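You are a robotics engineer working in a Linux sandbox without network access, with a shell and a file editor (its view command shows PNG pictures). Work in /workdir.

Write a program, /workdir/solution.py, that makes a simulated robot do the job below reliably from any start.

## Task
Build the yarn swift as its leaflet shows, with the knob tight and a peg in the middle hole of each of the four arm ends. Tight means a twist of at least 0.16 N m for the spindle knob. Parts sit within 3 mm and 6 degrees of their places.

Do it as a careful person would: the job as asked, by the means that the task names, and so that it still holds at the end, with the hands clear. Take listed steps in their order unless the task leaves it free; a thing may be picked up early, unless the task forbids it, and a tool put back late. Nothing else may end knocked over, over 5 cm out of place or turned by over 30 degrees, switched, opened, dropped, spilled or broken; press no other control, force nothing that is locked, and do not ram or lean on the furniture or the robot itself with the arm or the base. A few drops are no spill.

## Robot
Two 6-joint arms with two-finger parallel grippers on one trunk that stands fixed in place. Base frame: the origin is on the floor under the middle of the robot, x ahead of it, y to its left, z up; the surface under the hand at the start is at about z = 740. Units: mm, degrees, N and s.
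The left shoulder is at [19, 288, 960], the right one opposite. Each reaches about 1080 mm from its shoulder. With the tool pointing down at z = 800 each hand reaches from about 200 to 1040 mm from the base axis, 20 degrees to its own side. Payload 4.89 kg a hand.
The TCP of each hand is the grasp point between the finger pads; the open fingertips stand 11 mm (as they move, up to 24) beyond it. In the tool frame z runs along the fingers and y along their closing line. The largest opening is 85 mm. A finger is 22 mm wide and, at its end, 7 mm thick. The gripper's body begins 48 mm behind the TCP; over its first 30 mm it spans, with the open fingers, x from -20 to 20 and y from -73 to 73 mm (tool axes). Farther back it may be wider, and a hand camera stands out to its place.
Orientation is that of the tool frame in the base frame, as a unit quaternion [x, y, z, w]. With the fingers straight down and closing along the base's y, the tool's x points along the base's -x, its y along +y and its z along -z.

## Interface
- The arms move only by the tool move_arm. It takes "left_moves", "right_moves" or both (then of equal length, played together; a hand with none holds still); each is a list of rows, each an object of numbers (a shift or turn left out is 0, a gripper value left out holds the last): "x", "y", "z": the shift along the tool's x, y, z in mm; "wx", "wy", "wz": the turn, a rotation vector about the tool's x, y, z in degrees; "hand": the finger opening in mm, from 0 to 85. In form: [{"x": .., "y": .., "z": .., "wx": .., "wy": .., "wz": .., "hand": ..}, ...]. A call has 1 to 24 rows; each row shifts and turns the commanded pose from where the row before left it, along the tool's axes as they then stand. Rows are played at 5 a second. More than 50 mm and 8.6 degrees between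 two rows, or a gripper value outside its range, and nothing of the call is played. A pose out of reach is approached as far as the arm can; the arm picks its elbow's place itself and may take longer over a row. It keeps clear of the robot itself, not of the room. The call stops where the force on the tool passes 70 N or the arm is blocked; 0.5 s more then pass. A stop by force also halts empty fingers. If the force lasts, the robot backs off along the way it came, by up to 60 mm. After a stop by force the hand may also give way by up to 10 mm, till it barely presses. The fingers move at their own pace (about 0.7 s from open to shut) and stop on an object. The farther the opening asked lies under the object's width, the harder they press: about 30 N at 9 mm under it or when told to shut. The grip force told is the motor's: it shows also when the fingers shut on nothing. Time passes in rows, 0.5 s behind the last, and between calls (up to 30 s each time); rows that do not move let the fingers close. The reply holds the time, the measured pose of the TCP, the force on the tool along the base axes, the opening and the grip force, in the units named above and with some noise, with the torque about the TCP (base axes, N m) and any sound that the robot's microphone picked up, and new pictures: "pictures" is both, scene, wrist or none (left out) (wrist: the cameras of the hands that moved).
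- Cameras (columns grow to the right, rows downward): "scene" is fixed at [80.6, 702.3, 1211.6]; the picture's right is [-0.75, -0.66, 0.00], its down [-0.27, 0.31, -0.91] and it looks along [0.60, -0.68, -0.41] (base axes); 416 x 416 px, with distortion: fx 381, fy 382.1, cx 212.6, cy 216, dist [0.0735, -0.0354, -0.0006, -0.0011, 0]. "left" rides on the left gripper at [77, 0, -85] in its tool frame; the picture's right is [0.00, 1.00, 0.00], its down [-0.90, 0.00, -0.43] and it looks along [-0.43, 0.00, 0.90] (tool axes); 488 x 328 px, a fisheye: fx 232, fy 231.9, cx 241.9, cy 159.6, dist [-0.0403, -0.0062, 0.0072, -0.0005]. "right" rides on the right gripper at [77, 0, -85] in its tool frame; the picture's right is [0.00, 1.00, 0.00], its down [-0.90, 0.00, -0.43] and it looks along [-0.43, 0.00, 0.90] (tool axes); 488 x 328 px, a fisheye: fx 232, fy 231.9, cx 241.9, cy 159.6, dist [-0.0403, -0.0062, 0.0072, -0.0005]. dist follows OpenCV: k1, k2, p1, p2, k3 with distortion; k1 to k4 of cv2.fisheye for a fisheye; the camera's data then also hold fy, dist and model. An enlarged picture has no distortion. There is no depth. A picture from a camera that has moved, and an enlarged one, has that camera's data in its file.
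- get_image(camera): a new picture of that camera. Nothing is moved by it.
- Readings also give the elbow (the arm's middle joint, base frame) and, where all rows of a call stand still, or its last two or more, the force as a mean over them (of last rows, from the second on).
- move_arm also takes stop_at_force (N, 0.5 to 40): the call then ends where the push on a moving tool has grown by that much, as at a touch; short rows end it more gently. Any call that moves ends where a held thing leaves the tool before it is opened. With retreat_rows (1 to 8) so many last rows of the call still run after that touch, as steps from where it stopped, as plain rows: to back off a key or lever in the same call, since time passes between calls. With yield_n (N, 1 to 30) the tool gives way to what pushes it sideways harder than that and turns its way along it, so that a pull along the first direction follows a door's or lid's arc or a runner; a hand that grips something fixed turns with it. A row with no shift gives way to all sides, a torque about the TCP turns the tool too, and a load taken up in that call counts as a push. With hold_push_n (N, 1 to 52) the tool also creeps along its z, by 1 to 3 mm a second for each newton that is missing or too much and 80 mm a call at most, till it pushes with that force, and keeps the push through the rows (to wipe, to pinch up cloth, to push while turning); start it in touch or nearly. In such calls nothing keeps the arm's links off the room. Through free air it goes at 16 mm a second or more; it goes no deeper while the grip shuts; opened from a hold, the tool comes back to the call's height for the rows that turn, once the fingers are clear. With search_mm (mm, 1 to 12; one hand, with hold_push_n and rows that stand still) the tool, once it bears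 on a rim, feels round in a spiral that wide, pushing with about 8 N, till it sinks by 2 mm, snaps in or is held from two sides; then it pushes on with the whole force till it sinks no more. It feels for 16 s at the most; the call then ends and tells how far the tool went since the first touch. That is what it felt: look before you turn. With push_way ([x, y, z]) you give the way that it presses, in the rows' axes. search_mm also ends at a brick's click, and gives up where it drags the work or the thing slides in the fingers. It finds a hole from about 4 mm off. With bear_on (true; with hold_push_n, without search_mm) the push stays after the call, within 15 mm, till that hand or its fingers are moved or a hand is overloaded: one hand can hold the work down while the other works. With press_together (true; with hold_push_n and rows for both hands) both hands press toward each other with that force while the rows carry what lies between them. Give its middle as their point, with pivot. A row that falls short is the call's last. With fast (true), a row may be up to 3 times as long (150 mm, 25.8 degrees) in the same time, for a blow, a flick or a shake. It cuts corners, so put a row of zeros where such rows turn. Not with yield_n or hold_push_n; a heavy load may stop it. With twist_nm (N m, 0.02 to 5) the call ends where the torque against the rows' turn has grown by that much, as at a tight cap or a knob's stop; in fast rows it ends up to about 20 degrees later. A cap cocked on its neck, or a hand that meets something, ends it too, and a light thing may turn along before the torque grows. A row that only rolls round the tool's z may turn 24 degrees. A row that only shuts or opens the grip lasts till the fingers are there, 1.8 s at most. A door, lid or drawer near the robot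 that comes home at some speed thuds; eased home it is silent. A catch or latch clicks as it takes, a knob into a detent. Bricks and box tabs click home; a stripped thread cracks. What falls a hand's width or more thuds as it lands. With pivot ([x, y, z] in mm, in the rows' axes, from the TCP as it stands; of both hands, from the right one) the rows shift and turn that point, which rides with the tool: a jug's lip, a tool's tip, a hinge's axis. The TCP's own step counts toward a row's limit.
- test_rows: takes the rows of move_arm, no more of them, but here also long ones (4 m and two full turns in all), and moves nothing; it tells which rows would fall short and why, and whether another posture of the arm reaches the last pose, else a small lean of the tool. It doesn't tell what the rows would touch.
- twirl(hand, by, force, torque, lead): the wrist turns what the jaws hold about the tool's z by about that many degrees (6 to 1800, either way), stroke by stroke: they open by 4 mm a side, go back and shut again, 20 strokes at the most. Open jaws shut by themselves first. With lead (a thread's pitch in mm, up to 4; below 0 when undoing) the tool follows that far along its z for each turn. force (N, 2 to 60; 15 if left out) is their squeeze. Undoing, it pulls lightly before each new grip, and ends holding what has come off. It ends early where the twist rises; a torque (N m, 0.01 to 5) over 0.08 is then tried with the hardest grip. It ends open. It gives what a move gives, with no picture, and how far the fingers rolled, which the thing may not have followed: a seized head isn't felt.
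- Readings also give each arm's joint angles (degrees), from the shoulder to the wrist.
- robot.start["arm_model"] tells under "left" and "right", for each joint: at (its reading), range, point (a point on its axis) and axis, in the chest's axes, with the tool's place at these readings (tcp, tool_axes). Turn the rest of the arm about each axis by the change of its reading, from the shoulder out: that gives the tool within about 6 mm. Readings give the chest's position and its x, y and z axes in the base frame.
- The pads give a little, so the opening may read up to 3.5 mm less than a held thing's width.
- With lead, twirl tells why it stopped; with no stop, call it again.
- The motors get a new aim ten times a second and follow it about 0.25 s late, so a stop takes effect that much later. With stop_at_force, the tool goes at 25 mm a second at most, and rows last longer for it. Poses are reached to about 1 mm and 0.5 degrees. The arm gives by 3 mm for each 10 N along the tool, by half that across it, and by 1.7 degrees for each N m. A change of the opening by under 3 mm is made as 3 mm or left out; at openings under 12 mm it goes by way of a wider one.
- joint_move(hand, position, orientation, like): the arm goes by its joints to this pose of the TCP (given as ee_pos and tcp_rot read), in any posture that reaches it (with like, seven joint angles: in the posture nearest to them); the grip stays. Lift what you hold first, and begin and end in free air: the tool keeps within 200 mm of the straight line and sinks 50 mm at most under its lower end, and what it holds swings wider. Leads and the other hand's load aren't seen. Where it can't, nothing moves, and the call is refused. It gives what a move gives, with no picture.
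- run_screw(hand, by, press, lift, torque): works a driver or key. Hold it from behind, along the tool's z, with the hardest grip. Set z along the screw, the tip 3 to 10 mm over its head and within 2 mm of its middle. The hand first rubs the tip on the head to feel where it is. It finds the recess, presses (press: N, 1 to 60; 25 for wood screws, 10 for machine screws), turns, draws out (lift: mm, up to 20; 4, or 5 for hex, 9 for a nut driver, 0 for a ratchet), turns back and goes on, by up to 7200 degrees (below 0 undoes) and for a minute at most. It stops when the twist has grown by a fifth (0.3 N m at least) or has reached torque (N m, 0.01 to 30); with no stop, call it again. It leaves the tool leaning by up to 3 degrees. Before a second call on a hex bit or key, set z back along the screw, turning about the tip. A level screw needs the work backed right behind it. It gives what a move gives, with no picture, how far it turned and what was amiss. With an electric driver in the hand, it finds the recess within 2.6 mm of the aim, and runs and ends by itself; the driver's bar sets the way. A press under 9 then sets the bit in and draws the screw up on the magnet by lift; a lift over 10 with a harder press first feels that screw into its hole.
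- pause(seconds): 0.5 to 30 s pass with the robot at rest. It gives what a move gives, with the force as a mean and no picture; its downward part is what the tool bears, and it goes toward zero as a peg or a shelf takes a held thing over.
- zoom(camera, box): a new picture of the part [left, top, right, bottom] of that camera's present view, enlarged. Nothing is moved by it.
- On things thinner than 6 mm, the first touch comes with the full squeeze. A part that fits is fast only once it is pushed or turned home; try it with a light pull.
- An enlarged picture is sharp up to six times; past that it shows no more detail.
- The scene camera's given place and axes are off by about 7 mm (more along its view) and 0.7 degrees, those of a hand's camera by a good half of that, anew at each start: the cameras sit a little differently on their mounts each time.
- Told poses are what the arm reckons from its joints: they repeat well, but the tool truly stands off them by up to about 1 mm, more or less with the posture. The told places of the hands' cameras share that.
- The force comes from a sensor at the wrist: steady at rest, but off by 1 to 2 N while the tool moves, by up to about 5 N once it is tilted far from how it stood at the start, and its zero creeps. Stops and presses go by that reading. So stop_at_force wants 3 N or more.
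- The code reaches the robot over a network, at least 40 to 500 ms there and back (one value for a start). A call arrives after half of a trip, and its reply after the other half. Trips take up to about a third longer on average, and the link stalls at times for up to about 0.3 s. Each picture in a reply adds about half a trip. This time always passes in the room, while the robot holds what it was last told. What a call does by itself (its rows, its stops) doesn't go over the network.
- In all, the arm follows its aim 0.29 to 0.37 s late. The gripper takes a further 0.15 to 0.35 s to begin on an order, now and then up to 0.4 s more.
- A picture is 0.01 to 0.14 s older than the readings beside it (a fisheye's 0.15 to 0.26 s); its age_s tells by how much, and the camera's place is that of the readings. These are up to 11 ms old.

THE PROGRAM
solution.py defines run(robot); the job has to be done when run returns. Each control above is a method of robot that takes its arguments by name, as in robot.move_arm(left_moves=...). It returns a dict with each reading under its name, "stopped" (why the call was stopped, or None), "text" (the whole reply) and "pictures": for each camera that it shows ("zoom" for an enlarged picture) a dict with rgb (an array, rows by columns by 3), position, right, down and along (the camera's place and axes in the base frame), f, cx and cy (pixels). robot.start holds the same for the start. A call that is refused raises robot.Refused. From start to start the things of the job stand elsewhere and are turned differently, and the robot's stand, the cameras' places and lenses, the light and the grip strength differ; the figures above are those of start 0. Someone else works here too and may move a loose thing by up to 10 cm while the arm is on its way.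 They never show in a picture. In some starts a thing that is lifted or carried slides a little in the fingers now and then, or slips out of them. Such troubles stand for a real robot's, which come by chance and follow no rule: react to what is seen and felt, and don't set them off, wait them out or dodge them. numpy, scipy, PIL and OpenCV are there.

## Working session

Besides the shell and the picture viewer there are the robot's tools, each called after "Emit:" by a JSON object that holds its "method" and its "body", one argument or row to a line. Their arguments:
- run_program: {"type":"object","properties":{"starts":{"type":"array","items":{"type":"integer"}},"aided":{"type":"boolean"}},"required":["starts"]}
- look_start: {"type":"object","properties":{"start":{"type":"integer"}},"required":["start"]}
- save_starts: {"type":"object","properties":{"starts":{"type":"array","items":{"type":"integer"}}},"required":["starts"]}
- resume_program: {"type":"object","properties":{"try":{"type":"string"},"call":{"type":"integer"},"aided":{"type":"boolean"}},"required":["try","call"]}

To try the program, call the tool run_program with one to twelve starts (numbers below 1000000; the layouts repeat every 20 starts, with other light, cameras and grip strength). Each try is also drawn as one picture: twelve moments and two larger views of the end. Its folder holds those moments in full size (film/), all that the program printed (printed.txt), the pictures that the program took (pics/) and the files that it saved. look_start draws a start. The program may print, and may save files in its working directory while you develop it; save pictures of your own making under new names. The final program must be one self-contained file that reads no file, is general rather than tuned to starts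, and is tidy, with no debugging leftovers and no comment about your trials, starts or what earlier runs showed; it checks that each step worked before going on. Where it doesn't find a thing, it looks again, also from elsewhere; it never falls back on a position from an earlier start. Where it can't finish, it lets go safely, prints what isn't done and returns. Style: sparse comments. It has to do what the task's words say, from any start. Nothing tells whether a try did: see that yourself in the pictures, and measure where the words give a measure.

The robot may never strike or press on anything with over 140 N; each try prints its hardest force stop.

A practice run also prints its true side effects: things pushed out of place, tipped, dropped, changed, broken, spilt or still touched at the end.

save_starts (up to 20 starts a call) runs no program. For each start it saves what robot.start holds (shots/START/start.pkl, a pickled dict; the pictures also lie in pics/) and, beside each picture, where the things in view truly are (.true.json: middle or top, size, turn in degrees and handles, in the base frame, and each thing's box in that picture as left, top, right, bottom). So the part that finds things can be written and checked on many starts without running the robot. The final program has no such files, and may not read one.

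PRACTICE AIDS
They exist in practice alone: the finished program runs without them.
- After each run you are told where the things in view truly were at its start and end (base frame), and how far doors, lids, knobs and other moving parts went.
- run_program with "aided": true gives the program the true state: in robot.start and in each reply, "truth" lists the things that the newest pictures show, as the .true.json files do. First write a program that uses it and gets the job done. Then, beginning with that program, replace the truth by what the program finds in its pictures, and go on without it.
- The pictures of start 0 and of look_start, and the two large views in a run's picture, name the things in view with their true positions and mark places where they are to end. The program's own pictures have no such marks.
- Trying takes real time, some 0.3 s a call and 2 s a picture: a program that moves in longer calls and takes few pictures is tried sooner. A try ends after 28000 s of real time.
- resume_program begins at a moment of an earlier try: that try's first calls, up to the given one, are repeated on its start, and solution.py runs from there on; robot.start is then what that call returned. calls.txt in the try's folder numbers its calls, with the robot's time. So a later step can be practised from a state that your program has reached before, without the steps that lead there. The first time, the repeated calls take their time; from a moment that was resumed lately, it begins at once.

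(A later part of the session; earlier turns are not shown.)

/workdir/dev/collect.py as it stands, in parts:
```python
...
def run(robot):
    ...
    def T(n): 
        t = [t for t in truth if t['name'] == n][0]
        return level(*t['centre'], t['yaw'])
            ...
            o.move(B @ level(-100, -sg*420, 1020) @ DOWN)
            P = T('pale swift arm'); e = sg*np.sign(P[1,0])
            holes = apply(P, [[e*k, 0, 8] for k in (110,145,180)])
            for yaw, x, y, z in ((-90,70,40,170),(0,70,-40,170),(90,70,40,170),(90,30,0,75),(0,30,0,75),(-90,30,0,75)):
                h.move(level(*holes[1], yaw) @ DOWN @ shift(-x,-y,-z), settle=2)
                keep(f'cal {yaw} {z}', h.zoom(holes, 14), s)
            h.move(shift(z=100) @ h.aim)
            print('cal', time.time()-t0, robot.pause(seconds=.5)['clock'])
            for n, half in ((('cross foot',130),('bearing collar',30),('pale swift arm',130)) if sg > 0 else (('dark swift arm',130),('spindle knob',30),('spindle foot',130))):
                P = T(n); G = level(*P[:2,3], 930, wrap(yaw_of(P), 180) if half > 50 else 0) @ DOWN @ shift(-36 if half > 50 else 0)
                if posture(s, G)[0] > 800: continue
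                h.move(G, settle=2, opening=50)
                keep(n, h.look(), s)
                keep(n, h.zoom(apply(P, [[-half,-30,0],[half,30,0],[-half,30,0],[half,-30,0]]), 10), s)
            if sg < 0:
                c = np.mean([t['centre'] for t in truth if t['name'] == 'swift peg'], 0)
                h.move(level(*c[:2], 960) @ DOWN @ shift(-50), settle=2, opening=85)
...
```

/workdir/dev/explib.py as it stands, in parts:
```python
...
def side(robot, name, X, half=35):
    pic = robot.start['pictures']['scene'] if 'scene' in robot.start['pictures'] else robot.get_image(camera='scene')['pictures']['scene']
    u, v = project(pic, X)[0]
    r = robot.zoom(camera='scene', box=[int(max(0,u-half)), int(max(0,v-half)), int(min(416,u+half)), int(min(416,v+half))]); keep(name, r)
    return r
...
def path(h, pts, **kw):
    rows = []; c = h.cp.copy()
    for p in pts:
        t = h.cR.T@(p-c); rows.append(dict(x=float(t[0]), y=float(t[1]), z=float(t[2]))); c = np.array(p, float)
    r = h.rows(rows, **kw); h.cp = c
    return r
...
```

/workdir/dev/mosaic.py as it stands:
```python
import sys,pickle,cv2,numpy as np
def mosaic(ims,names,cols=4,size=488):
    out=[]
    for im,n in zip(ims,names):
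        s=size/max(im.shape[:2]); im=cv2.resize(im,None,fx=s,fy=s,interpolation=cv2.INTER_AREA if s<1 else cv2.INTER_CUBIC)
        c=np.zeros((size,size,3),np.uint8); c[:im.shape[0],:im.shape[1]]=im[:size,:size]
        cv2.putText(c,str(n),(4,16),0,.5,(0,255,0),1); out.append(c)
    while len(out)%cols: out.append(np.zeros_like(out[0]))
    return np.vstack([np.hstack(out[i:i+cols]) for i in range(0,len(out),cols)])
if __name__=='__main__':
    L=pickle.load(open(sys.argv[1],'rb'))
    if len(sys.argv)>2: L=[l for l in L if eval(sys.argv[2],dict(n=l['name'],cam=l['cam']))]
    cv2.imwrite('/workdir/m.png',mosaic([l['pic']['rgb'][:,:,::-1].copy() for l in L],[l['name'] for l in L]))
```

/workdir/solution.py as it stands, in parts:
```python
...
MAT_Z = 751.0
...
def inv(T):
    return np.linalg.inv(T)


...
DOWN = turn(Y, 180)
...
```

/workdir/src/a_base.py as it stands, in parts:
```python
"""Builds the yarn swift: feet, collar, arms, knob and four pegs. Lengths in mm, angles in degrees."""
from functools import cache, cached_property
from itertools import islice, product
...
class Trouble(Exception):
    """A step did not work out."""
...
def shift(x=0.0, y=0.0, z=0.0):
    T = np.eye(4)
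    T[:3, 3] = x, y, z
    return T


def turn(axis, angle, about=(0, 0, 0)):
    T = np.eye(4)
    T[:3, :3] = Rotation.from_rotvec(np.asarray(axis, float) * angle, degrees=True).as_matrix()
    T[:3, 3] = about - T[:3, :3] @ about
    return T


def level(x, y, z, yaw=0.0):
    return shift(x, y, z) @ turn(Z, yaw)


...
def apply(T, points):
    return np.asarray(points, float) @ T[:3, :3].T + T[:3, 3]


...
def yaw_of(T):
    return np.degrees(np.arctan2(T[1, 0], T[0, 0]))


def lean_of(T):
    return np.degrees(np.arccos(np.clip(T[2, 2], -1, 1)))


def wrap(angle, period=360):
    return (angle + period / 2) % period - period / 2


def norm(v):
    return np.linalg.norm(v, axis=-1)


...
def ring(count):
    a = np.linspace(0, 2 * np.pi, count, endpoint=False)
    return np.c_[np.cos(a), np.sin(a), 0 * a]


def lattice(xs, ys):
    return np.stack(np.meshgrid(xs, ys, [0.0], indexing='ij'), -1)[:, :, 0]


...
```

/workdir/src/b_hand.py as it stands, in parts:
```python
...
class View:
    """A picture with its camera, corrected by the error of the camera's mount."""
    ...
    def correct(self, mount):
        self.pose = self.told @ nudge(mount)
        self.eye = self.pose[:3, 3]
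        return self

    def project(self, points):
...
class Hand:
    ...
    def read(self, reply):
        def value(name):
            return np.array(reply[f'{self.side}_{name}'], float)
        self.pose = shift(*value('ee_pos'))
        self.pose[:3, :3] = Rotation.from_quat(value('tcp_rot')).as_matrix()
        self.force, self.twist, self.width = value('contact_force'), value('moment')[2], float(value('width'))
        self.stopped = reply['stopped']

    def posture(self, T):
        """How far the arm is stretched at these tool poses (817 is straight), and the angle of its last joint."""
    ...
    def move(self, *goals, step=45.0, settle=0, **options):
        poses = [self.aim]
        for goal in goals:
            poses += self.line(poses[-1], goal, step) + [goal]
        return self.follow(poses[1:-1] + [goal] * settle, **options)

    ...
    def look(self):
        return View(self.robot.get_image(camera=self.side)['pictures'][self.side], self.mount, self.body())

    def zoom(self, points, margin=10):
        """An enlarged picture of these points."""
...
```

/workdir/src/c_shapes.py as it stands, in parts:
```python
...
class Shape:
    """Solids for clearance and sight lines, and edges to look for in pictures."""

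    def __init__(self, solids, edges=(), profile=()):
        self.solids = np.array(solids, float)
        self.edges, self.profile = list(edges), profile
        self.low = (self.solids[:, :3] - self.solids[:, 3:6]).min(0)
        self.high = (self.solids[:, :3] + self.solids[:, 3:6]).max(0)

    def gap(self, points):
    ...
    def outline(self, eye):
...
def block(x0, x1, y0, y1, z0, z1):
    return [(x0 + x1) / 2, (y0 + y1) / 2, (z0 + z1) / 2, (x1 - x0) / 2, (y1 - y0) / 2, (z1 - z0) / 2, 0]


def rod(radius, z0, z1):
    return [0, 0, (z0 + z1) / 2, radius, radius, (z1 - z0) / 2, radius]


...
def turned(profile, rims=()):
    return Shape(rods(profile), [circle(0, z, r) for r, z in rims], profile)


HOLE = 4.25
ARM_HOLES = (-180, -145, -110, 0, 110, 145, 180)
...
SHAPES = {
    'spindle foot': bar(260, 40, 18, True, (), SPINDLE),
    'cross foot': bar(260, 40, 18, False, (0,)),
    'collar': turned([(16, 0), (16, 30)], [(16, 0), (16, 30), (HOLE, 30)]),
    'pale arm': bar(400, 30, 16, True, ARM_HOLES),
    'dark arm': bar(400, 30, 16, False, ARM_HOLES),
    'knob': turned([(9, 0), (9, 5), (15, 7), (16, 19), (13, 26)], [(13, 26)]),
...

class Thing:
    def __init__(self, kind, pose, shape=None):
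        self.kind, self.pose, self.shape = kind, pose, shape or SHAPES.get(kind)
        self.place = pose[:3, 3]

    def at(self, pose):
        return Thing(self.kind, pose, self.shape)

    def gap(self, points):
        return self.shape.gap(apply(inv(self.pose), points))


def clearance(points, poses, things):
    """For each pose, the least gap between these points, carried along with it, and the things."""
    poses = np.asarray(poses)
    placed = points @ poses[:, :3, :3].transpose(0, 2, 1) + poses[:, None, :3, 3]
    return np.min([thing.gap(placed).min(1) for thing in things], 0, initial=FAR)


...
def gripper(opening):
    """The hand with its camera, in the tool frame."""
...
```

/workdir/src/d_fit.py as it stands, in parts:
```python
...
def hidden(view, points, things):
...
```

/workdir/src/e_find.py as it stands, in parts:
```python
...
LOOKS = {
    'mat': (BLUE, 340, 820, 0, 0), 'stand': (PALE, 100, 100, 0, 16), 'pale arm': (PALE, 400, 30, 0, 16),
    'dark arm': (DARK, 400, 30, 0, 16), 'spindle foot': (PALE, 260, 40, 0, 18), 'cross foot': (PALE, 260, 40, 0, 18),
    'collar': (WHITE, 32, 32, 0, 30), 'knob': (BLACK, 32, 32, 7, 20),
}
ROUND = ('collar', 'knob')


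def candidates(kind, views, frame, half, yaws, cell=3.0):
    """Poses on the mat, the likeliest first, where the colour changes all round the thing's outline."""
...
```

```bash
cd /workdir; python3 - <<'E'
s=open('src/c_shapes.py').read()
s=s.replace('''HOLE = 4.25''','''def crossed(a, b):
    """Two bars as one shape, the second along y."""
    return Shape([*a.solids, *b.solids[:, [1, 0, 2, 4, 3, 5, 6]]], a.edges + [e[..., [1, 0, 2]] for e in b.edges])


HOLE = 4.25''')
s=s.replace('''}


class Thing''','''}
SHAPES['feet'] = crossed(SHAPES['spindle foot'], SHAPES['cross foot'])
SHAPES['arms'] = crossed(SHAPES['dark arm'], SHAPES['pale arm'])
ROUND = ('collar', 'knob', 'peg')
WIDTHS = {'spindle foot': 40, 'cross foot': 40, 'collar': 32, 'pale arm': 30, 'dark arm': 30, 'knob': 32, 'peg': 16}

# the parts in the leaflet's order, each at its place on the spindle foot
SEATS = {'spindle foot': shift(), 'cross foot': turn(Z, 90), 'collar': shift(z=18), 'pale arm': shift(z=48),
         'dark arm': level(0, 0, 48, 90), 'knob': shift(z=66)}


class Thing''')
s=s.replace('''        self.place = pose[:3, 3]

''','''        self.place = pose[:3, 3]

    @property
    def surface(self):
        return apply(self.pose, self.shape.surface)

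''')
open('src/c_shapes.py','w').write(s)
s=open('src/e_find.py').read()
s=s.replace("ROUND = ('collar', 'knob')\n","LOOKS['feet'], LOOKS['arms'] = LOOKS['spindle foot'], LOOKS['dark arm']\n")
s+='''

def calibrate_mount(views, arm, holes):
    """The error of a camera's mount, from pictures of an arm's holes taken all round. None if they disagree."""
    sights = []
    for view in views:
        seen, _ = fit(arm, [view], (12, 12, 6, 0, 0, 2))
        for hole in holes:
            rim, share = fit(Thing('hole', seen.pose @ shift(*hole)), [view], (1, 1, 8, 0, 0, 0))
            if share > 0.6:
                sights.append((view, hole, view.project(rim.place), norm(rim.place - view.eye) / view.picture['f']))
    if len(sights) < 2.3 * len(views):
        return None

    def misses(guess):
        pose = arm.pose @ level(*guess[6:8], 0, guess[8])
        seen = [(view.correct(guess[:6]).project(apply(pose, hole)) - uv) * size for view, hole, uv, size in sights]
        return np.concatenate([*seen, guess[:6] * [0.02, 0.02, 0.02, 0.15, 0.15, 0.15]])
    best = least_squares(misses, np.zeros(9), loss='soft_l1', f_scale=0.1)
    note('mount', best.x, len(sights), best.fun.std())  #dev
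    return best.x[:6] if np.percentile(np.abs(best.fun), 90) < 0.4 else None
'''
open('src/e_find.py','w').write(s)
E
cat > src/f_bench.py <<'E'


# ---------------------------------------------------------------- what lies where

@cache
def grips(kind):
    """Tool poses to take a part at, in its own frame, and a cost for each."""
    if kind in ROUND:
        height = {'collar': 31, 'knob': 30, 'peg': 85}[kind]
        return np.array([level(0, 0, height, yaw) @ DOWN for yaw in range(0, 360, 15)]), np.zeros(24)
    beside = 20 + 0.4 * WIDTHS[kind]
    ways = [(beside, 0, 0), (beside + 18, 0, 1.5), (beside, -20, 2), (beside + 25, 20, 3), (beside + 18, -30, 3)]
    poses = [level(0, 0, 14 + abs(lean) / 8, yaw) @ DOWN @ shift(-offset) @ turn(Y, lean) @ shift(z=-12)
             for offset, lean, _ in ways for yaw in (0, 180)]
    return np.array(poses), np.repeat([cost for *_, cost in ways], 2)


def alike(kind, pose):
    """The poses that are the same for this part."""
    return [pose @ turn(Z, yaw) for yaw in range(0, 360, 45 if kind in ROUND else 180)]


def room(kind, poses):
    """For a part lying at these poses in the swift's frame: its gap, and its hand's, to all that is built before it."""
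    zones = [rod(60, -99, 99)]
    for earlier in list(SEATS)[:list(SEATS).index(kind)]:
        x, y, _ = np.abs(apply(SEATS[earlier], SHAPES[earlier].high))
        zones.append(block(-x, x, -y, y, -99, 99))
    built = [Thing('zone', shift(), Shape(zones))]
    fingers = lattice(np.linspace(-20, 20, 3), np.linspace(-66, 66, 7)).reshape(-1, 3)
    for_hand = [clearance(apply(grip, fingers), poses, built) for grip in grips(kind)[0][:12 if kind in ROUND else 2]]
    return np.minimum(clearance(footprint(kind), poses, built), np.max(for_hand, 0))


def footprint(kind):
    points = SHAPES[kind].surface
    return np.unique(points[np.abs(points[:, 1]) > 0.9 * SHAPES[kind].high[1] * (kind not in ROUND) - 1] * [1, 1, 0], axis=0) + 8 * Z


class Bench:
    """Keeps track of the things, looks for them and plans the ways between them."""

    def __init__(self, robot):
        self.robot = robot
        self.hands = [Hand(robot, 'left'), Hand(robot, 'right')]
        self.mat = self.base = self.site = None
        self.loose, self.built, self.filled = {}, [], []
        self.spin = 0.0

    def hole(self, end):
        """The mouth of the middle hole in one of the arm ends 0 to 3; the even ones are the pale arm's."""
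        return self.base @ turn(Z, self.spin + 90 * end) @ shift(145, 0, 64)

    def seat(self, kind):
        return self.base @ turn(Z, self.spin if 'arm' in kind else 0) @ SEATS[kind]

    def swift(self):
        return ([Thing(kind, self.seat(kind)) for kind in self.built]
                + [Thing('peg', self.hole(end) @ shift(z=-14)) for end in self.filled])

    def things(self, but=None):
        return [thing for name, thing in self.loose.items() if name != but] + self.swift() + [Thing('behind', self.mat)]

    def nearest(self, place):
        return min(self.hands, key=lambda hand: norm(hand.pose[:3, 3] - place))

    # ------------------------------------------------------------ moving about

    def travel(self, hand, goal, opening=None):
        """Goes to a pose by the lowest way that is clear of everything."""
        points = gripper(round(max(hand.width, opening or 0))).surface
        points = np.r_[points, hand.held.surface] if hand.held else points
        best, route = 3, None
        for height in np.arange(max(hand.aim[2, 3], goal[2, 3]), 1120, 15):
            up, over = (shift(z=height - T[2, 3]) @ T for T in (hand.aim, goal))
            way = over[:3, 3] - up[:3, 3]
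            for stops in ([up, over], [up, shift(*way) @ up, over], [up, shift(*-way) @ over, over]):
                poses = [up] + [T for a, b in zip(stops, stops[1:]) for T in hand.line(a, b, 12)]
                merit = min(clearance(points, poses, self.things()).min(), 12, REACH + 17 - hand.posture(poses)[0].max())
                if merit > best + 0.5:
                    best, route = merit, stops
                if best > 11.5:
                    break
            if best > 11.5:
                break
        if route is None:
            raise Trouble(f'no clear way for the {hand.side} hand')
        note('travel', hand.side, best, route[0][2, 3], len(route)) if best < 11.5 else None  #dev
        stops = [hand.aim, *route, goal]
        hand.move(*[b for a, b in zip(stops, stops[1:-1]) if not np.allclose(a, b) and not np.allclose(b, goal)], goal,
                  opening=opening, settle=2)

    def rest(self, hand):
        goal = self.mat @ level(-150, 430 * hand.sign, 270) @ DOWN
        if norm((hand.pose - goal)[:3, 3]) > 30:
            self.travel(hand, goal)

    def give_way_to(self, hand):
        self.rest(self.hands[1 - self.hands.index(hand)])

    # ------------------------------------------------------------ looking

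    def find_mat(self):
        views = [View(picture) for picture in self.robot.start['pictures'].values()]
        for spread in (200, 320, None):
            found = next(candidates('mat', views, shift(680, 0, MAT_Z), (450, 800), np.arange(-15, 16, 1.5), 6), None)
            note('mat', found and (say(found[0].pose), found[1]))  #dev
            if found and found[1] > 0.28:
                self.mat = found[0].pose
                return
            if spread is None:
                raise Trouble('the mat with the parts was not found')
            for hand in self.hands:
                hand.move(level(620, spread * hand.sign, 1100) @ DOWN, settle=2)
            views = [hand.look() for hand in self.hands]

    def spot(self, kind, views, height=0):
        """Searches the mat for a thing, and confirms it in an enlarged picture."""
        others, guesses = self.things(), []
        taken = [thing for thing in others if height == 0 and thing.place[2] < MAT_Z + 5]
        found = candidates(kind, views, self.mat @ shift(z=height), (225, 465), np.arange(0, 180, 3))
        free = ((guess, score) for guess, score in islice(found, 40) if all(t.gap(guess.place + 5 * Z) > 8 for t in taken))
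        for guess, score in islice(free, 6 if kind in ROUND else 3):
            eye = min(views, key=lambda view: norm(view.eye - guess.place))
            thing, share = fit(guess, [eye], (10, 10, 0, 0, 0, 3), others)
            guesses.append((score + share * (1 if kind in ROUND else 0.3), thing, self.hands[views.index(eye)]))
        for _, thing, hand in sorted(guesses, key=lambda guess: -guess[0])[:2]:
            view = hand.zoom(thing.surface)
            thing, share = fit(thing, [view], (4, 4, 0, 0, 0, 1.5), others)
            upright = 'foot' in kind and fit(Thing('spindle', thing.pose), [view], (2, 2, 0, 0, 0, 0))[1]
            note('spot', kind, hand.side, say(thing.pose), share, upright, off(thing))  #dev
            if share > 0.55 and (upright > 0.5) == (kind == 'spindle foot'):
                return thing
        return None

    def survey(self, wanted):
        """Finds the swift as far as it is built, and the wanted things; looks from other places for what is missing."""
        missing = ['swift'] * bool(self.built) + list(wanted)
        known, self.loose = self.loose, {name: thing for name, thing in self.loose.items() if name not in wanted}
        for x, y, z, yaw in ((-40, 210, 300, 0), (40, 170, 260, 0), (-50, 300, 230, -25), (-20, 150, 280, 40)):
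            for hand in self.hands:
                self.travel(hand, self.mat @ level(x, y * hand.sign, z, yaw * hand.sign) @ DOWN, None if hand.held else 85)
            views = [hand.look() for hand in self.hands]
            found = next(candidates('mat', views, self.mat, (230, 470), np.arange(-2, 2.1, 0.5)), None)
            if found and not known.get('knob') and not self.built:
                self.mat = found[0].pose
            for name in list(missing):
                if name == 'swift' and self.find_swift(views):
                    missing.remove(name)
                elif name != 'swift' and (thing := self.spot(name, views)):
                    self.loose[name] = thing
                    missing.remove(name)
            if not missing:
                return
        raise Trouble('not found: ' + ', '.join(missing))

    def find_swift(self, views):
        kind = 'feet' if 'cross foot' in self.built else 'spindle foot'
        built, filled, self.built, self.filled = self.built, self.filled, [], []
        try:
            feet = self.spot(kind, views)
            top = 'arms' if 'dark arm' in built else 'pale arm'
            arms = self.spot(top, views, 48) if 'pale arm' in built else feet
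        finally:
            self.built, self.filled = built, filled
        if not feet or not arms or norm((arms.place - feet.place)[:2]) > 8:
            return False
        before = yaw_of(self.base)
        self.base = level(*feet.place, before + wrap(yaw_of(feet.pose) - before, 90 if kind == 'feet' else 180))
        if 'pale arm' in built:
            self.spin += wrap(yaw_of(arms.pose) + 90 * (top == 'arms') - yaw_of(self.base) - self.spin, 180)
        return True

    def inspect(self, hand, thing, spread, others, axes=None, least=0.55, more=()):
        """Measures a thing where it is expected, in an enlarged picture."""
        points = thing.surface
        view = hand.zoom(points[norm(points - thing.place) < 140])
        found, share = fit(thing, [view, *more], spread, others, axes)
        note('see', thing.kind, say(inv(thing.pose) @ found.pose), share, off(found))  #dev
        if share < least:
            raise Trouble(f'the {thing.kind} is not where it should be')
        return found

    def locate(self, hand):
        """Measures where the swift stands and how its arms are turned."""
        feet = Thing('feet' if 'cross foot' in self.built else 'spindle foot', self.base)
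        if 'pale arm' in self.built:
            arms = Thing('arms', self.seat('dark arm')) if 'dark arm' in self.built else Thing('pale arm', self.seat('pale arm'))
            found = self.inspect(hand, arms, (5, 5, 1.5, 1, 1, 4), self.things())
            heading = yaw_of(self.base) + self.spin + wrap(yaw_of(found.pose) - yaw_of(arms.pose))
        self.base = self.inspect(hand, feet, (6, 6, 1.5, 0, 0, 2), self.things(), least=0.45).pose
        if 'pale arm' in self.built:
            self.spin = wrap(heading - yaw_of(self.base))

    def measure_load(self, hand):
        """Measures how the held part sits between the fingers."""
        load, hand.held = hand.load, None
        try:
            pads = hand.pose @ shift(z=10)
            found = self.inspect(hand, load, (8, 0.7, 4, 0.7, 8, 0.7), [], pads)
        except Trouble:
            found = load
            raise
        finally:
            hand.held = found.at(inv(hand.pose) @ found.pose)

    def calibrate(self, hand):
        arm = self.loose['pale arm']
        end = np.sign(arm.pose[1, 0]) * hand.sign
        holes = np.array([(end * x, 0, 16) for x in ARM_HOLES[-3:]], float)
        self.give_way_to(hand)
        views = []
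        for yaw, back in ((-90, (70, 40, 162)), (0, (70, -40, 162)), (90, (70, 40, 162)),
                          (90, (30, 0, 75)), (0, (30, 0, 75)), (-90, (30, 0, 75))):
            self.travel(hand, level(*apply(arm.pose, holes[1]), yaw) @ DOWN @ shift(*-np.array(back)))
            views.append(hand.zoom(apply(arm.pose, holes), 20))
        mount = calibrate_mount(views, arm, holes)
        if mount is None:
            raise Trouble(f'the {hand.side} camera could not be calibrated')
        hand.mount = mount

    # ------------------------------------------------------------ planning

    def choose(self, name, goals, hands):
        """The best hand, grip and goal to move a part by, or None."""
        thing, others = self.loose[name], self.things(but=name)
        poses, costs = grips(thing.kind)
        fingers = gripper(WIDTHS[thing.kind] + 14).surface
        ends = np.array([thing.pose, *goals])[:, None] @ poses
        gaps = clearance(fingers, ends.reshape(-1, 4, 4), others).reshape(ends.shape[:2])
        best = (np.inf, None)
        for hand in hands:
            stretch, roll = hand.posture(shift(z=HOVER) @ ends)
            cost = np.maximum(15 - gaps, 0) / 4 + np.maximum(stretch - 740, 0) / 40 + (roll / 130)**2
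            cost[(gaps < 2.5) | (stretch > REACH) | (np.abs(roll) > ROLL)] = np.inf
            cost = costs + cost[0] + cost[1:] + np.abs(roll[1:] - roll[0]) / 250 + stretch[0] / 400
            goal, grip = np.unravel_index(cost.argmin(), cost.shape)
            if cost.min() < best[0]:
                best = cost.min(), (hand, poses[grip], goals[goal])
        return best[1]

    def spare_spots(self, name):
        """Free places on the mat, the nearest first, where a part is out of the swift's way."""
        thing = self.loose[name]
        now = inv(self.mat) @ thing.pose
        yaws = [0] if thing.kind in ROUND else range(0, 180, 15)
        poses = np.tile(np.array([turn(Z, yaw) for yaw in yaws]), (64 * 53, 1, 1))
        poses[:, :3, 3] = lattice(np.linspace(-157, 157, 64), np.linspace(-390, 390, 53)).reshape(-1, 3).repeat(len(yaws), 0)
        extent = np.abs(poses[:, :2, 3]) + np.abs(poses[:, :2, :2]) @ SHAPES[thing.kind].high[:2]
        poses = self.mat @ poses[(extent < ((160, 400) if thing.kind in ROUND else (173, 420))).all(1)]
        gaps = clearance(footprint(thing.kind), poses, self.things(but=name))
        if thing.kind != 'spindle foot':
            poses, gaps = poses[gaps > 7], gaps[gaps > 7]
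            gaps = np.minimum(gaps, room(thing.kind, inv(self.site) @ poses))
        cost = norm(poses[:, :3, 3] - thing.place) / 100 + np.maximum(22 - gaps, 0) / 4
        return [poses[i] for i in np.argsort(cost) if gaps[i] > 7]

    def in_the_way(self):
        return [name for name in SEATS if name in self.loose and name != 'spindle foot'
                and room(name, [inv(self.site) @ self.loose[name].pose])[0] < 5]

    def choose_site(self):
        """A place for the swift where its arms turn freely, both hands reach and few parts have to make way."""
        hubs = apply(self.mat, lattice(np.arange(-35, 30, 5), np.arange(-200, 201, 5)).reshape(-1, 3))
        fixed = [thing for thing in self.things() if thing.kind not in SEATS]
        sweep = clearance(ring(120) * 201 + 45 * Z, [shift(*hub) for hub in hubs], fixed)
        tools = np.array([shift(*hub) for hub in hubs])[:, None] @ shift(z=155)
        arc = [turn(Z, a) @ shift(145) @ DOWN for a in range(135, 300, 20)]
        stretch = np.maximum(self.peg_hand().posture(tools @ arc)[0].max(1),
                             np.max([hand.posture(tools @ DOWN)[0][:, 0] for hand in self.hands], 0))
        costs = np.maximum(22 - sweep, 0) / 15 + np.maximum(stretch - 740, 0) / 40
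        good = (sweep > 11) & (stretch < REACH)
        if not good.any():
            raise Trouble('no room for the swift on the mat')
        yaws = range(0, 180, 5)
        sites = np.array([level(*hub, yaw) for hub in hubs[good] for yaw in yaws])
        costs = costs[good].repeat(len(yaws))
        for name in list(SEATS)[1:]:
            gaps = room(name, inv(sites) @ self.loose[name].pose)
            costs += np.where(gaps < 8, 2, np.maximum(20 - gaps, 0) / 15)
        for i in np.argsort(costs)[:400:5]:
            self.site = sites[i]
            if all(self.spare_spots(name) for name in self.in_the_way()):
                return
        raise Trouble('no room for the swift on the mat')

    def peg_hand(self):
        return self.hands[int(apply(inv(self.mat), self.loose['stand'].place)[1] < 0)]


HOVER = 80
E
cat > dev/devhead.py <<'E'
import pickle, time, sys
np.set_printoptions(precision=2, suppress=True, linewidth=200)
DEV = dict(clock=0, truth=None, t0=time.time(), log=[])
NAMES = {'spindle foot':'spindle foot','cross foot':'cross foot','bearing collar':'collar','pale swift arm':'pale arm','dark swift arm':'dark arm','spindle knob':'knob','swift peg':'peg'}
def say(T): return np.r_[T[:3,3], yaw_of(T), lean_of(T)]
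def note(*a):
    line = '%4.0f ' % DEV['clock'] + ' '.join('%.2f' % x if isinstance(x, (float, np.floating)) else str(x) for x in a)
    DEV['log'].append(line)
    if DEV.get('loud'): print(line)
def off(thing):
    kind = {'feet': 'spindle foot', 'arms': 'dark arm'}.get(thing.kind, thing.kind)
    ts = [t for t in DEV['truth'] or () if NAMES.get(t['name']) == kind]
    if not ts: return ''
    mid = apply(thing.pose, [0, 0, SHAPES[kind].high[2] / 2])
    t = min(ts, key=lambda t: norm(mid - t['centre']))
    return 'OFF %s %.0f tilt %s' % (np.round(mid - t['centre'], 1), 0 if kind in ROUND else wrap(yaw_of(thing.pose) - t['yaw'], 180), t['tilt'])
E
cat > dev/lib.py <<'E'
import glob, pickle, sys
for f in sorted(glob.glob('/workdir/src/[a-g]_*.py')): exec(compile(open(f).read(), f, 'exec'))
exec(open('/workdir/dev/devhead.py').read())
DEV['loud'] = True
sys.path.insert(0, '/workdir/dev')
from mosaic import mosaic
def load(run): return pickle.load(open(glob.glob(f'/workdir/runs/{run}/log.pkl')[0], 'rb'))
def show(ims, names=None, cols=4, size=488, out='/workdir/m.png'):
    ims = [np.ascontiguousarray(np.clip(i, 0, 255).astype(np.uint8)[:, :, ::-1]) for i in ims]
    cv2.imwrite(out, mosaic(ims, names or ['']*len(ims), cols, size))
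def true_pose(truth, n, k=0):
    t = [t for t in truth if t['name'] == n][k]
    return level(*t['centre'], t['yaw'])
def draw(view, things, others=(), up=1):
    im = cv2.resize(view.rgb, None, fx=up, fy=up, interpolation=cv2.INTER_CUBIC) if up != 1 else view.rgb.copy()
    im = 255*(np.clip(im, 0, 255)/255)**.75
    for t in things:
        P = apply(t.pose, t.shape.outline(apply(inv(t.pose), view.eye)))
        ok = ~hidden(view, P[:,2], [t, *others, *view.blinds])
        for u, v in view.project(P[ok][:, ::2].reshape(-1,3)):
            u, v = int(round((u+.5)*up-.5)), int(round((v+.5)*up-.5))
            if 0 <= v < im.shape[0] and 0 <= u < im.shape[1]: im[v, u] = (0,255,0)
    return im
def true_things(truth):
    return [Thing(NAMES[t['name']], level(*t['centre'][:2], t['foot_top_z'][0], t['yaw'])) for t in truth if t['name'] in NAMES]
E
cat > dev/plansim.py <<'E'
exec(open('/workdir/dev/lib.py').read())
import json
class Fake:
    def __init__(s, st): s.start = st
def layouts():
    import re
    txt = open('/workdir/layouts.txt').read().split('\n')
    for s in range(20):
        items = re.findall(r'\| ([a-z ]+) (-?\d+),(-?\d+) y(-?\d+)', txt[2*s+1])
        yield s, [(n, float(x), float(y), float(a)) for n, x, y, a in items]
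def bench(s, items, cls=None):
    b = (cls or Bench)(Fake(pickle.load(open(f'/workdir/shots/{s}/start.pkl','rb'))))
    pegs = []
    for n, x, y, a in items:
        k = {'bearing collar':'collar','spindle knob':'knob'}.get(n, n)
        if k == 'board': b.mat = level(x, y, 751, wrap(a+90))
        elif k == 'peg': pegs.append((x, y)); b.loose[f'peg {len(pegs)}'] = Thing('peg', shift(x, y, 753))
        elif k in SEATS: b.loose[k] = Thing(k, level(x, y, 751, a))
    b.loose['stand'] = Thing('stand', level(*np.mean(pegs, 0), 751, yaw_of(b.mat)))
    return b
def simulate(b):
    t0 = time.time(); b.choose_site(); out = ['site %s %.1fs' % (say(inv(b.mat) @ b.site)[[0,1,3]].round(), time.time()-t0)]
    def go(name, goals):
        c = b.choose(name, goals, b.hands)
        if c is None: out.append(f'!!NOGRIP {name}'); return goals[0]
        h, g, goal = c; i = [np.allclose(g, x) for x in grips(name)[0]].index(True)
        gap = clearance(gripper(WIDTHS[name]+14).surface, [b.loose[name].pose @ g], b.things(but=name))[0]
        out.append('%s:%s%s%s' % (name[:4], h.side[0], '' if name in ROUND or i < 2 else f'(way{i//2})', '' if gap > 12 else '[%.0f]' % gap))
        return goal
    for name in SEATS:
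        for n in b.in_the_way():
            sp = b.spare_spots(n)
            if not sp: out.append('!!NOSPOT '+n); continue
            g = go(n, [T for p in sp[:12] for T in alike(n, p)]); b.loose[n] = Thing(n, g)
            out[-1] = 'PARK %s %s r%.0f' % (out[-1], say(inv(b.mat) @ g)[[0,1,3]].round(), room(n, [inv(b.site) @ g])[0])
        if name == 'spindle foot': b.base = b.site
        go(name, alike(name, b.seat(name))); del b.loose[name]; b.built.append(name)
    return ' '.join(out) + ' %.1fs' % (time.time()-t0)
if __name__ == '__main__':
    for s, items in layouts():
        try: print(s, simulate(bench(s, items)))
        except Trouble as e: print(s, '!!', e)
E
python3 dev/plansim.py
```

```text
0 site [-20. -45.   9.] 46.5s PARK dark:l [ 87. 210. -90.] r15 PARK knob:r [ -82. -180.   -0.] r29 spin:l cros:l(way1) coll:l pale:l dark:l(way1) knob:r 48.5s
1 site [-10.   0. 120.] 4.9s PARK dark:l [147. 210.  90.] r20 spin:r cros:l(way1)[5] coll:l pale:l dark:l(way1)[6] knob:r 5.7s
2 site [-30.  75.  21.] 42.1s PARK pale:l [ 102.  -15. -105.] r20 !!NOGRIP spindle foot cros:l(way1) coll:l pale:l dark:l(way1) knob:l 43.0s
3 site [-10.   5. 120.] 7.2s PARK !!NOGRIP dark arm [ 157. -210.   90.] r30 spin:l cros:l(way1) coll:l pale:l !!NOGRIP dark arm knob:r 8.1s
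4 site [-10. -20.  21.] 15.1s PARK !!NOGRIP dark arm [-97. 195.  90.] r7 spin:l cros:l(way1) coll:l !!NOGRIP pale arm dark:l(way1) knob:r 16.0s
5 site [-20. -20.  25.] 4.4s PARK dark:r(way1) [ 132. -210.  -90.] r29 spin:l cros:l(way1) coll:l pale:l dark:r(way1) knob:r 5.2s
6 site [-10. -25. 110.] 5.6s PARK dark:r [ 147. -180.  -90.] r14 spin:l cros:l(way1) coll:l pale:l dark:r(way1)[6] knob:r 6.5s
7 site [-10. -30. 123.] 3.4s PARK !!NOGRIP dark arm [157. 210.  90.] r30 !!NOGRIP spindle foot cros:l(way1) coll:l pale:l !!NOGRIP dark arm knob:r 4.3s
8 site [-10. -45.  29.] 3.6s PARK dark:l [ 17. 225. -60.] r8 spin:l cros:l(way1) coll:l pale:l dark:l(way1) knob:r[9] 4.5s
9 site [-10. -10.  30.] 5.9s PARK dark:r(way3) [ -17. -240. -135.] r13 spin:l[11] cros:l(way1) coll:l pale:l dark:r(way3) knob:l 6.7s
10 site [-30.  80. 109.] 5.7s PARK pale:l [137. 150. -90.] r22 spin:l cros:l(way1) coll:l pale:l[12] dark:r(way1) knob:r 6.7s
11 site [-15. -25.  25.] 4.3s PARK dark:r [ 142. -210.  -90.] r27 spin:l(way1) cros:l(way1) coll:l pale:l dark:r(way1)[8] !!NOGRIP knob 5.3s
12 site [-10.  -5. 120.] 4.6s PARK dark:l [142. 180. -90.] r15 spin:l cros:l(way1) coll:l pale:l dark:l(way1)[8] knob:r 5.5s
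13 site [-10. -25. 121.] 6.5s PARK dark:r [ 142. -210.  -90.] r18 spin:l cros:l(way1) coll:l pale:l dark:r[6] knob:r 7.5s
14 site [-35. -50. 174.] 28.5s PARK dark:l [-82. 210. -90.] r8 spin:l(way3)[7] cros:l(way1) coll:l pale:l[3] dark:l(way1) knob:r[4] 29.4s
15 site [-10. -45. 123.] 2.9s PARK dark:l [142. 180. -90.] r17 spin:l cros:l(way1) coll:l pale:l dark:l(way1)[8] knob:r[9] 3.8s
16 site [-10. -35.  29.] 4.9s PARK dark:r [ 132. -210.  -90.] r20 spin:l cros:l(way1) coll:l pale:l dark:r(way1) knob:r[3] 5.9s
17 site [  0. 140. 130.] 5.2s spin:r cros:l(way1) coll:l pale:l dark:l(way1) knob:r 5.4s
18 site [-10. -20.  31.] 3.9s PARK dark:r [ 132. -210.  -90.] r30 spin:l cros:l(way1) coll:l pale:l dark:r(way1) knob:l[3] 4.9s
19 site [-0. 90. -2.] 5.1s spin:l cros:l(way1) coll:l pale:l dark:r(way1) knob:r 5.3s
```

```bash
cd /workdir; python3 - <<'E'
s=open('src/f_bench.py').read()
s=s.replace("beside = 20 + 0.4 * WIDTHS[kind]","beside = 24 + 0.4 * WIDTHS[kind]")
s=s.replace("ways = [(beside, 0, 0), (beside + 18, 0, 1.5), (beside, -20, 2), (beside + 25, 20, 3), (beside + 18, -30, 3)]",
 "ways = [(beside, 0, 0), (beside + 18, 0, 2), (beside, -20, 3), (beside + 20, 20, 4), (beside + 15, -30, 4)]")
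s=s.replace('''def room(kind, poses):
    """For a part lying at these poses in the swift's frame: its gap, and its hand's, to all that is built before it."""
    zones = [rod(60, -99, 99)]
    for earlier in list(SEATS)[:list(SEATS).index(kind)]:''','''def room(kind, poses, stage):
    """For a part lying at these poses in the swift's frame: its gap, and its hand's, to the swift's first parts."""
    zones = [rod(62, -99, 99)]
    for earlier in ORDER[:stage]:''')
i=s.index("    # ------------------------------------------------------------ planning")
s=s[:i]+'''    # ------------------------------------------------------------ planning

    def choose(self, thing, goals, others, hands=None):
        """The cheapest way to move a part to one of the goals: (cost, hand, grip, goal), or None."""
        poses, costs = grips(thing.kind)
        ends = np.array([thing.pose, *goals])[:, None] @ poses
        fingers = gripper(WIDTHS[thing.kind] + 14).surface
        gaps = clearance(fingers, ends.reshape(-1, 4, 4), others).reshape(ends.shape[:2])
        ways = []
        for hand in hands or self.hands:
            stretch, roll = hand.posture(shift(z=HOVER) @ ends)
            cost = np.maximum(12 - gaps, 0) / 4 + np.maximum(stretch - 750, 0) / 40 + (roll / 150)**2
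            cost[(gaps < 2.5) | (stretch > REACH) | (np.abs(roll) > ROLL)] = np.inf
            cost = costs + cost[0] + cost[1:] + np.abs(roll[1:] - roll[0]) / 300 + stretch[0] / 800
            goal, grip = np.unravel_index(cost.argmin(), cost.shape)
            if cost.min() < np.inf:
                ways.append((cost.min(), hand, poses[grip], goals[goal]))
        return min(ways, key=lambda way: way[0], default=None)

    def spare_spots(self, kind, near):
        """Free places on the mat, the best first, where a part is out of the way and can be fetched again."""
        others = self.things(but=kind)
        yaws = [0] if kind in ROUND else range(0, 180, 15)
        places = lattice(np.linspace(-156, 156, 53), np.linspace(-390, 390, 40)).reshape(-1, 3)
        poses = np.tile([turn(Z, yaw) for yaw in yaws], (len(places), 1, 1))
        poses[:, :3, 3] = places.repeat(len(yaws), 0)
        extent = np.abs(poses[:, :2, 3]) + np.abs(poses[:, :2, :2]) @ SHAPES[kind].high[:2]
        poses = self.mat @ poses[(extent < ((155, 395) if kind in ROUND else (173, 420))).all(1)]
        gaps = clearance(footprint(kind), poses, others)
        poses, gaps = poses[gaps > 7], gaps[gaps > 7]
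        if kind in ORDER[1:]:
            gaps = np.minimum(gaps, room(kind, inv(self.base) @ poses, ORDER.index(kind)))
        stretch = np.min([hand.posture(poses @ shift(z=110) @ DOWN)[0] for hand in self.hands], 0)
        cost = norm(poses[:, :3, 3] - near) / 100 + np.maximum(22 - gaps, 0) / 4 + np.maximum(stretch - 700, 0) / 30
        for i in [i for i in np.argsort(cost) if gaps[i] > 7][:120:3]:
            later = kind == 'peg' or self.choose(Thing(kind, poses[i]), alike(kind, self.seat(kind)), self.fixtures())
            if later:
                yield poses[i]

    def next_move(self):
        """The part to move next and the way to: the next one of the leaflet, or else one that has to make way."""
        kind = ORDER[len(self.built)]
        for other in ORDER[len(self.built) + 1:]:
            if room(other, [inv(self.base) @ self.loose[other].pose], len(self.built) + 1)[0] < 5:
                return other, self.way_aside(other)
        way = self.choose(self.loose[kind], alike(kind, self.seat(kind)), self.things(but=kind))
        if way:
            return kind, way
        for other in sorted(ORDER[len(self.built):], key=lambda other: self.loose[other].gap(self.loose[kind].place)):
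            if way := self.way_aside(other, 40):
                return other, way
        return kind, None

    def way_aside(self, kind, least=0):
        thing = self.loose[kind]
        for spot in self.spare_spots(kind, thing.place):
            if norm(spot[:3, 3] - thing.place) >= least:
                if way := self.choose(thing, alike(kind, spot), self.things(but=kind)):
                    return way
        return None

    def rehearse(self, site, limit):
        """What it would cost to build the swift at this site."""
        trial = copy(self)
        trial.base, trial.loose, trial.built = site, dict(self.loose), []
        total = 0
        while len(trial.built) < len(ORDER) and total < limit:
            kind, way = trial.next_move()
            if way is None:
                return np.inf
            total += way[0] + 2
            trial.loose[kind] = Thing(kind, way[3])
            if norm((way[3] - site)[:2, 3]) < 1:
                trial.built.append(trial.loose.pop(kind).kind)
        return total

    def choose_site(self):
        """Where to set the spindle foot down: clear of the fixtures, within reach, and few parts have to make way."""
        places = lattice(np.arange(-30, 91, 5), np.arange(-150, 251, 10)).reshape(-1, 3)
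        sites = self.mat @ np.array([shift(*place) for place in places])[:, None] @ [turn(Z, a) for a in range(0, 180, 5)]
        sites = sites.reshape(-1, 4, 4)
        feet = np.abs(apply(inv(self.mat), sites[:, None, :3, 3] + 130 * ring(4) @ sites[:, :3, :3].transpose(0, 2, 1)))
        arms = np.concatenate([apply(SEATS[kind], footprint(kind)) for kind in ('pale arm', 'dark arm')])
        gaps = clearance(arms, sites, self.fixtures())
        good = (gaps > 12) & (feet[..., 0].max(1) < 160)
        sites, cost = sites[good], np.maximum(25 - gaps[good], 0) / 15
        for stage, kind in enumerate(ORDER):
            if stage:
                gaps = room(kind, inv(sites) @ self.loose[kind].pose, stage)
                cost += np.where(gaps < 8, 5, np.maximum(25 - gaps, 0) / 12)
            stretch = np.min([np.maximum(hand.posture(sites @ shift(z=120) @ DOWN)[0],
                                         hand.posture(self.loose[kind].pose @ shift(z=90) @ DOWN)[0] - 25)
                              for hand in self.hands], 0)
            cost += np.maximum(stretch - 740, 0) / 50
        best, site = 60, None
        for attempt in range(30):
            i = cost.argmin()
            total = self.rehearse(sites[i], best - cost[i]) + cost[i]
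            if total < best:
                best, site = total, sites[i]
            if site is not None and attempt >= 5:
                break
            cost[np.abs(sites - sites[i])[:, :2].reshape(-1, 8) @ [100, 0, 0, 1, 100, 0, 0, 1] < 45] = np.inf
        if site is None:
            raise Trouble('no room for the swift on the mat')
        note('site', say(inv(self.mat) @ site), best)  #dev
        return site

    def fixtures(self):
        return [thing for thing in self.things() if thing.kind not in SEATS]

    def peg_hand(self):
        return self.hands[int(apply(inv(self.mat), self.loose['stand'].place)[1] < 0)]

    def turning_site(self, hand):
        """The nearest place where the arms turn all round, and where this hand and the pegs' hand reach."""
        hubs = apply(self.mat, lattice(np.arange(-30, 60, 5), np.arange(-200, 201, 5)).reshape(-1, 3))
        poses = np.array([shift(*hub) for hub in hubs])
        gaps = clearance(ring(120) * 201 + 45 * Z, poses, self.fixtures())
        arc = [turn(Z, angle) @ shift(145, 0, 155) @ DOWN for angle in range(135, 300, 20)]
        stretch = np.maximum(self.peg_hand().posture(poses[:, None] @ arc)[0].max(1), hand.posture(poses @ shift(z=130) @ DOWN)[0])
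        cost = np.maximum(28 - gaps, 0) / 8 + np.maximum(stretch - 720, 0) / 30 + norm(hubs - self.base[:3, 3]) / 200
        cost[(gaps < 12) | (stretch > REACH)] = np.inf
        if cost.min() == np.inf:
            raise Trouble('no room for the arms to turn')
        note('turning site', apply(inv(self.mat), hubs[cost.argmin()]), gaps[cost.argmin()], stretch[cost.argmin()])  #dev
        return hubs[cost.argmin()]
'''
s=s.replace("@cache\ndef grips","HOVER = 80\n\n\n@cache\ndef grips").replace("where\n\nHOVER","where\n\nHOVER")
s=s.replace("def footprint","@cache\ndef footprint")
s=s.replace("self.mat = self.base = self.site = None","self.mat = self.base = None")
open('src/f_bench.py','w').write(s)
s=open('src/c_shapes.py').read()
s=s.replace("'knob': shift(z=66)}\n","'knob': shift(z=66)}\nORDER = list(SEATS)\n")
open('src/c_shapes.py','w').write(s)
s=open('src/a_base.py').read()
s=s.replace("from functools","from copy import copy\nfrom functools")
open('src/a_base.py','w').write(s)
s=open('dev/plansim.py').read()
i=s.index('def simulate'); j=s.index("if __name__")
s=s[:i]+'''def simulate(b):
    DEV['loud'] = False
    t0 = time.time(); b.base = b.choose_site(); out = ['site %s %.1fs' % (say(inv(b.mat) @ b.base)[[0,1,3]].round(), time.time()-t0)]
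    while len(b.built) < 6:
        name, (c, h, g, goal) = b.next_move(); i = [np.allclose(g, x) for x in grips(name)[0]].index(True)
        gap = clearance(gripper(WIDTHS[name]+14).surface, [b.loose[name].pose @ g], b.things(but=name))[0]
        out.append('%s:%s%s%s' % (name[:4], h.side[0], '' if name in ROUND or i < 2 else f'(way{i//2})', '' if gap > 12 else '[%.0f]' % gap))
        if norm((goal-b.base)[:2,3]) > 1:
            b.loose[name] = Thing(name, goal); out[-1] = 'PARK %s %s' % (out[-1], say(inv(b.mat) @ goal)[[0,1,3]].round())
        else:
            if b.built: out[-1] += ' r%.0f' % room(name, [inv(b.base) @ b.loose[name].pose], len(b.built))[0]
            del b.loose[name]; b.built.append(name)
    b.turning_site(h)
    return ' '.join(out) + DEV['log'][-1][17:]
'''+s[j:]
open('dev/plansim.py','w').write(s)
E
time python3 dev/plansim.py
```

```text
Still running in the background as job /tmp/bash_jobs.1000/5aef37ad02d1 (pid 3744).
```

```bash
cd /workdir; cat /tmp/bash_jobs.1000/5aef37ad02d1/stdout /tmp/bash_jobs.1000/5aef37ad02d1/stderr; cat /tmp/bash_jobs.1000/5aef37ad02d1/rc; ps aux | grep plansim | head
```

```text
agent     3875  0.0  0.0   4320  2648 ?        S    03:22   0:00 grep plansimcat: /tmp/bash_jobs.1000/5aef37ad02d1/rc: No such file or directory
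```

```bash
cd /workdir; kill -- -$(cat /tmp/bash_jobs.1000/5aef37ad02d1/pid); timeout -s INT 100 python3 -u dev/plansim.py 2>&1 | tail -40
```

```text
0 site [ 20. -10. 140.] 9.4s spin:l PARK dark:l [ -72. -210.  -75.] cros:l[11] r30 coll:l r30 pale:l r28 dark:r r8 knob:r r25 [-15. -10.   0.] 28.03 667.61
1 site [-30.  90. 110.] 9.8s PARK pale:l [-144. -190.  -90.] spin:r cros:l r30 coll:l r30 pale:l r21 dark:r r28 knob:r r30 [-30.  30.   0.] 30.00 718.90
Traceback (most recent call last):
  File "/workdir/dev/plansim.py", line 37, in <module>
    try: print(s, simulate(bench(s, items)))
                  ~~~~~~~~^^^^^^^^^^^^^^^^^
  File "/workdir/dev/plansim.py", line 23, in simulate
    t0 = time.time(); b.base = b.choose_site(); out = ['site %s %.1fs' % (say(inv(b.mat) @ b.base)[[0,1,3]].round(), time.time()-t0)]
                               ~~~~~~~~~~~~~^^
  File "/workdir/src/f_bench.py", line 323, in choose_site
    total = self.rehearse(sites[i], best - cost[i]) + cost[i]
            ~~~~~~~~~~~~~^^^^^^^^^^^^^^^^^^^^^^^^^^
  File "/workdir/src/f_bench.py", line 293, in rehearse
    kind, way = trial.next_move()
                ~~~~~~~~~~~~~~~^^
  File "/workdir/src/f_bench.py", line 275, in next_move
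    if way := self.way_aside(other, 40):
              ~~~~~~~~~~~~~~^^^^^^^^^^^
  File "/workdir/src/f_bench.py", line 281, in way_aside
    for spot in self.spare_spots(kind, thing.place):
                ~~~~~~~~~~~~~~~~^^^^^^^^^^^^^^^^^^^
  File "/workdir/src/f_bench.py", line 254, in spare_spots
    gaps = clearance(footprint(kind), poses, others)
  File "/workdir/src/c_shapes.py", line 151, in clearance
    return np.min([thing.gap(placed).min(1) for thing in things], 0, initial=FAR)
                   ~~~~~~~~~^^^^^^^^
  File "/workdir/src/c_shapes.py", line 144, in gap
    return self.shape.gap(apply(inv(self.pose), points))
           ~~~~~~~~~~~~~~^^^^^^^^^^^^^^^^^^^^^^^^^^^^^^^
  File "/workdir/src/c_shapes.py", line 35, in gap
    side = norm(np.maximum(flat, 0)) + np.minimum(flat.max(-1), 0) - corner
                                                  ~~~~~~~~^^^^
KeyboardInterrupt
```

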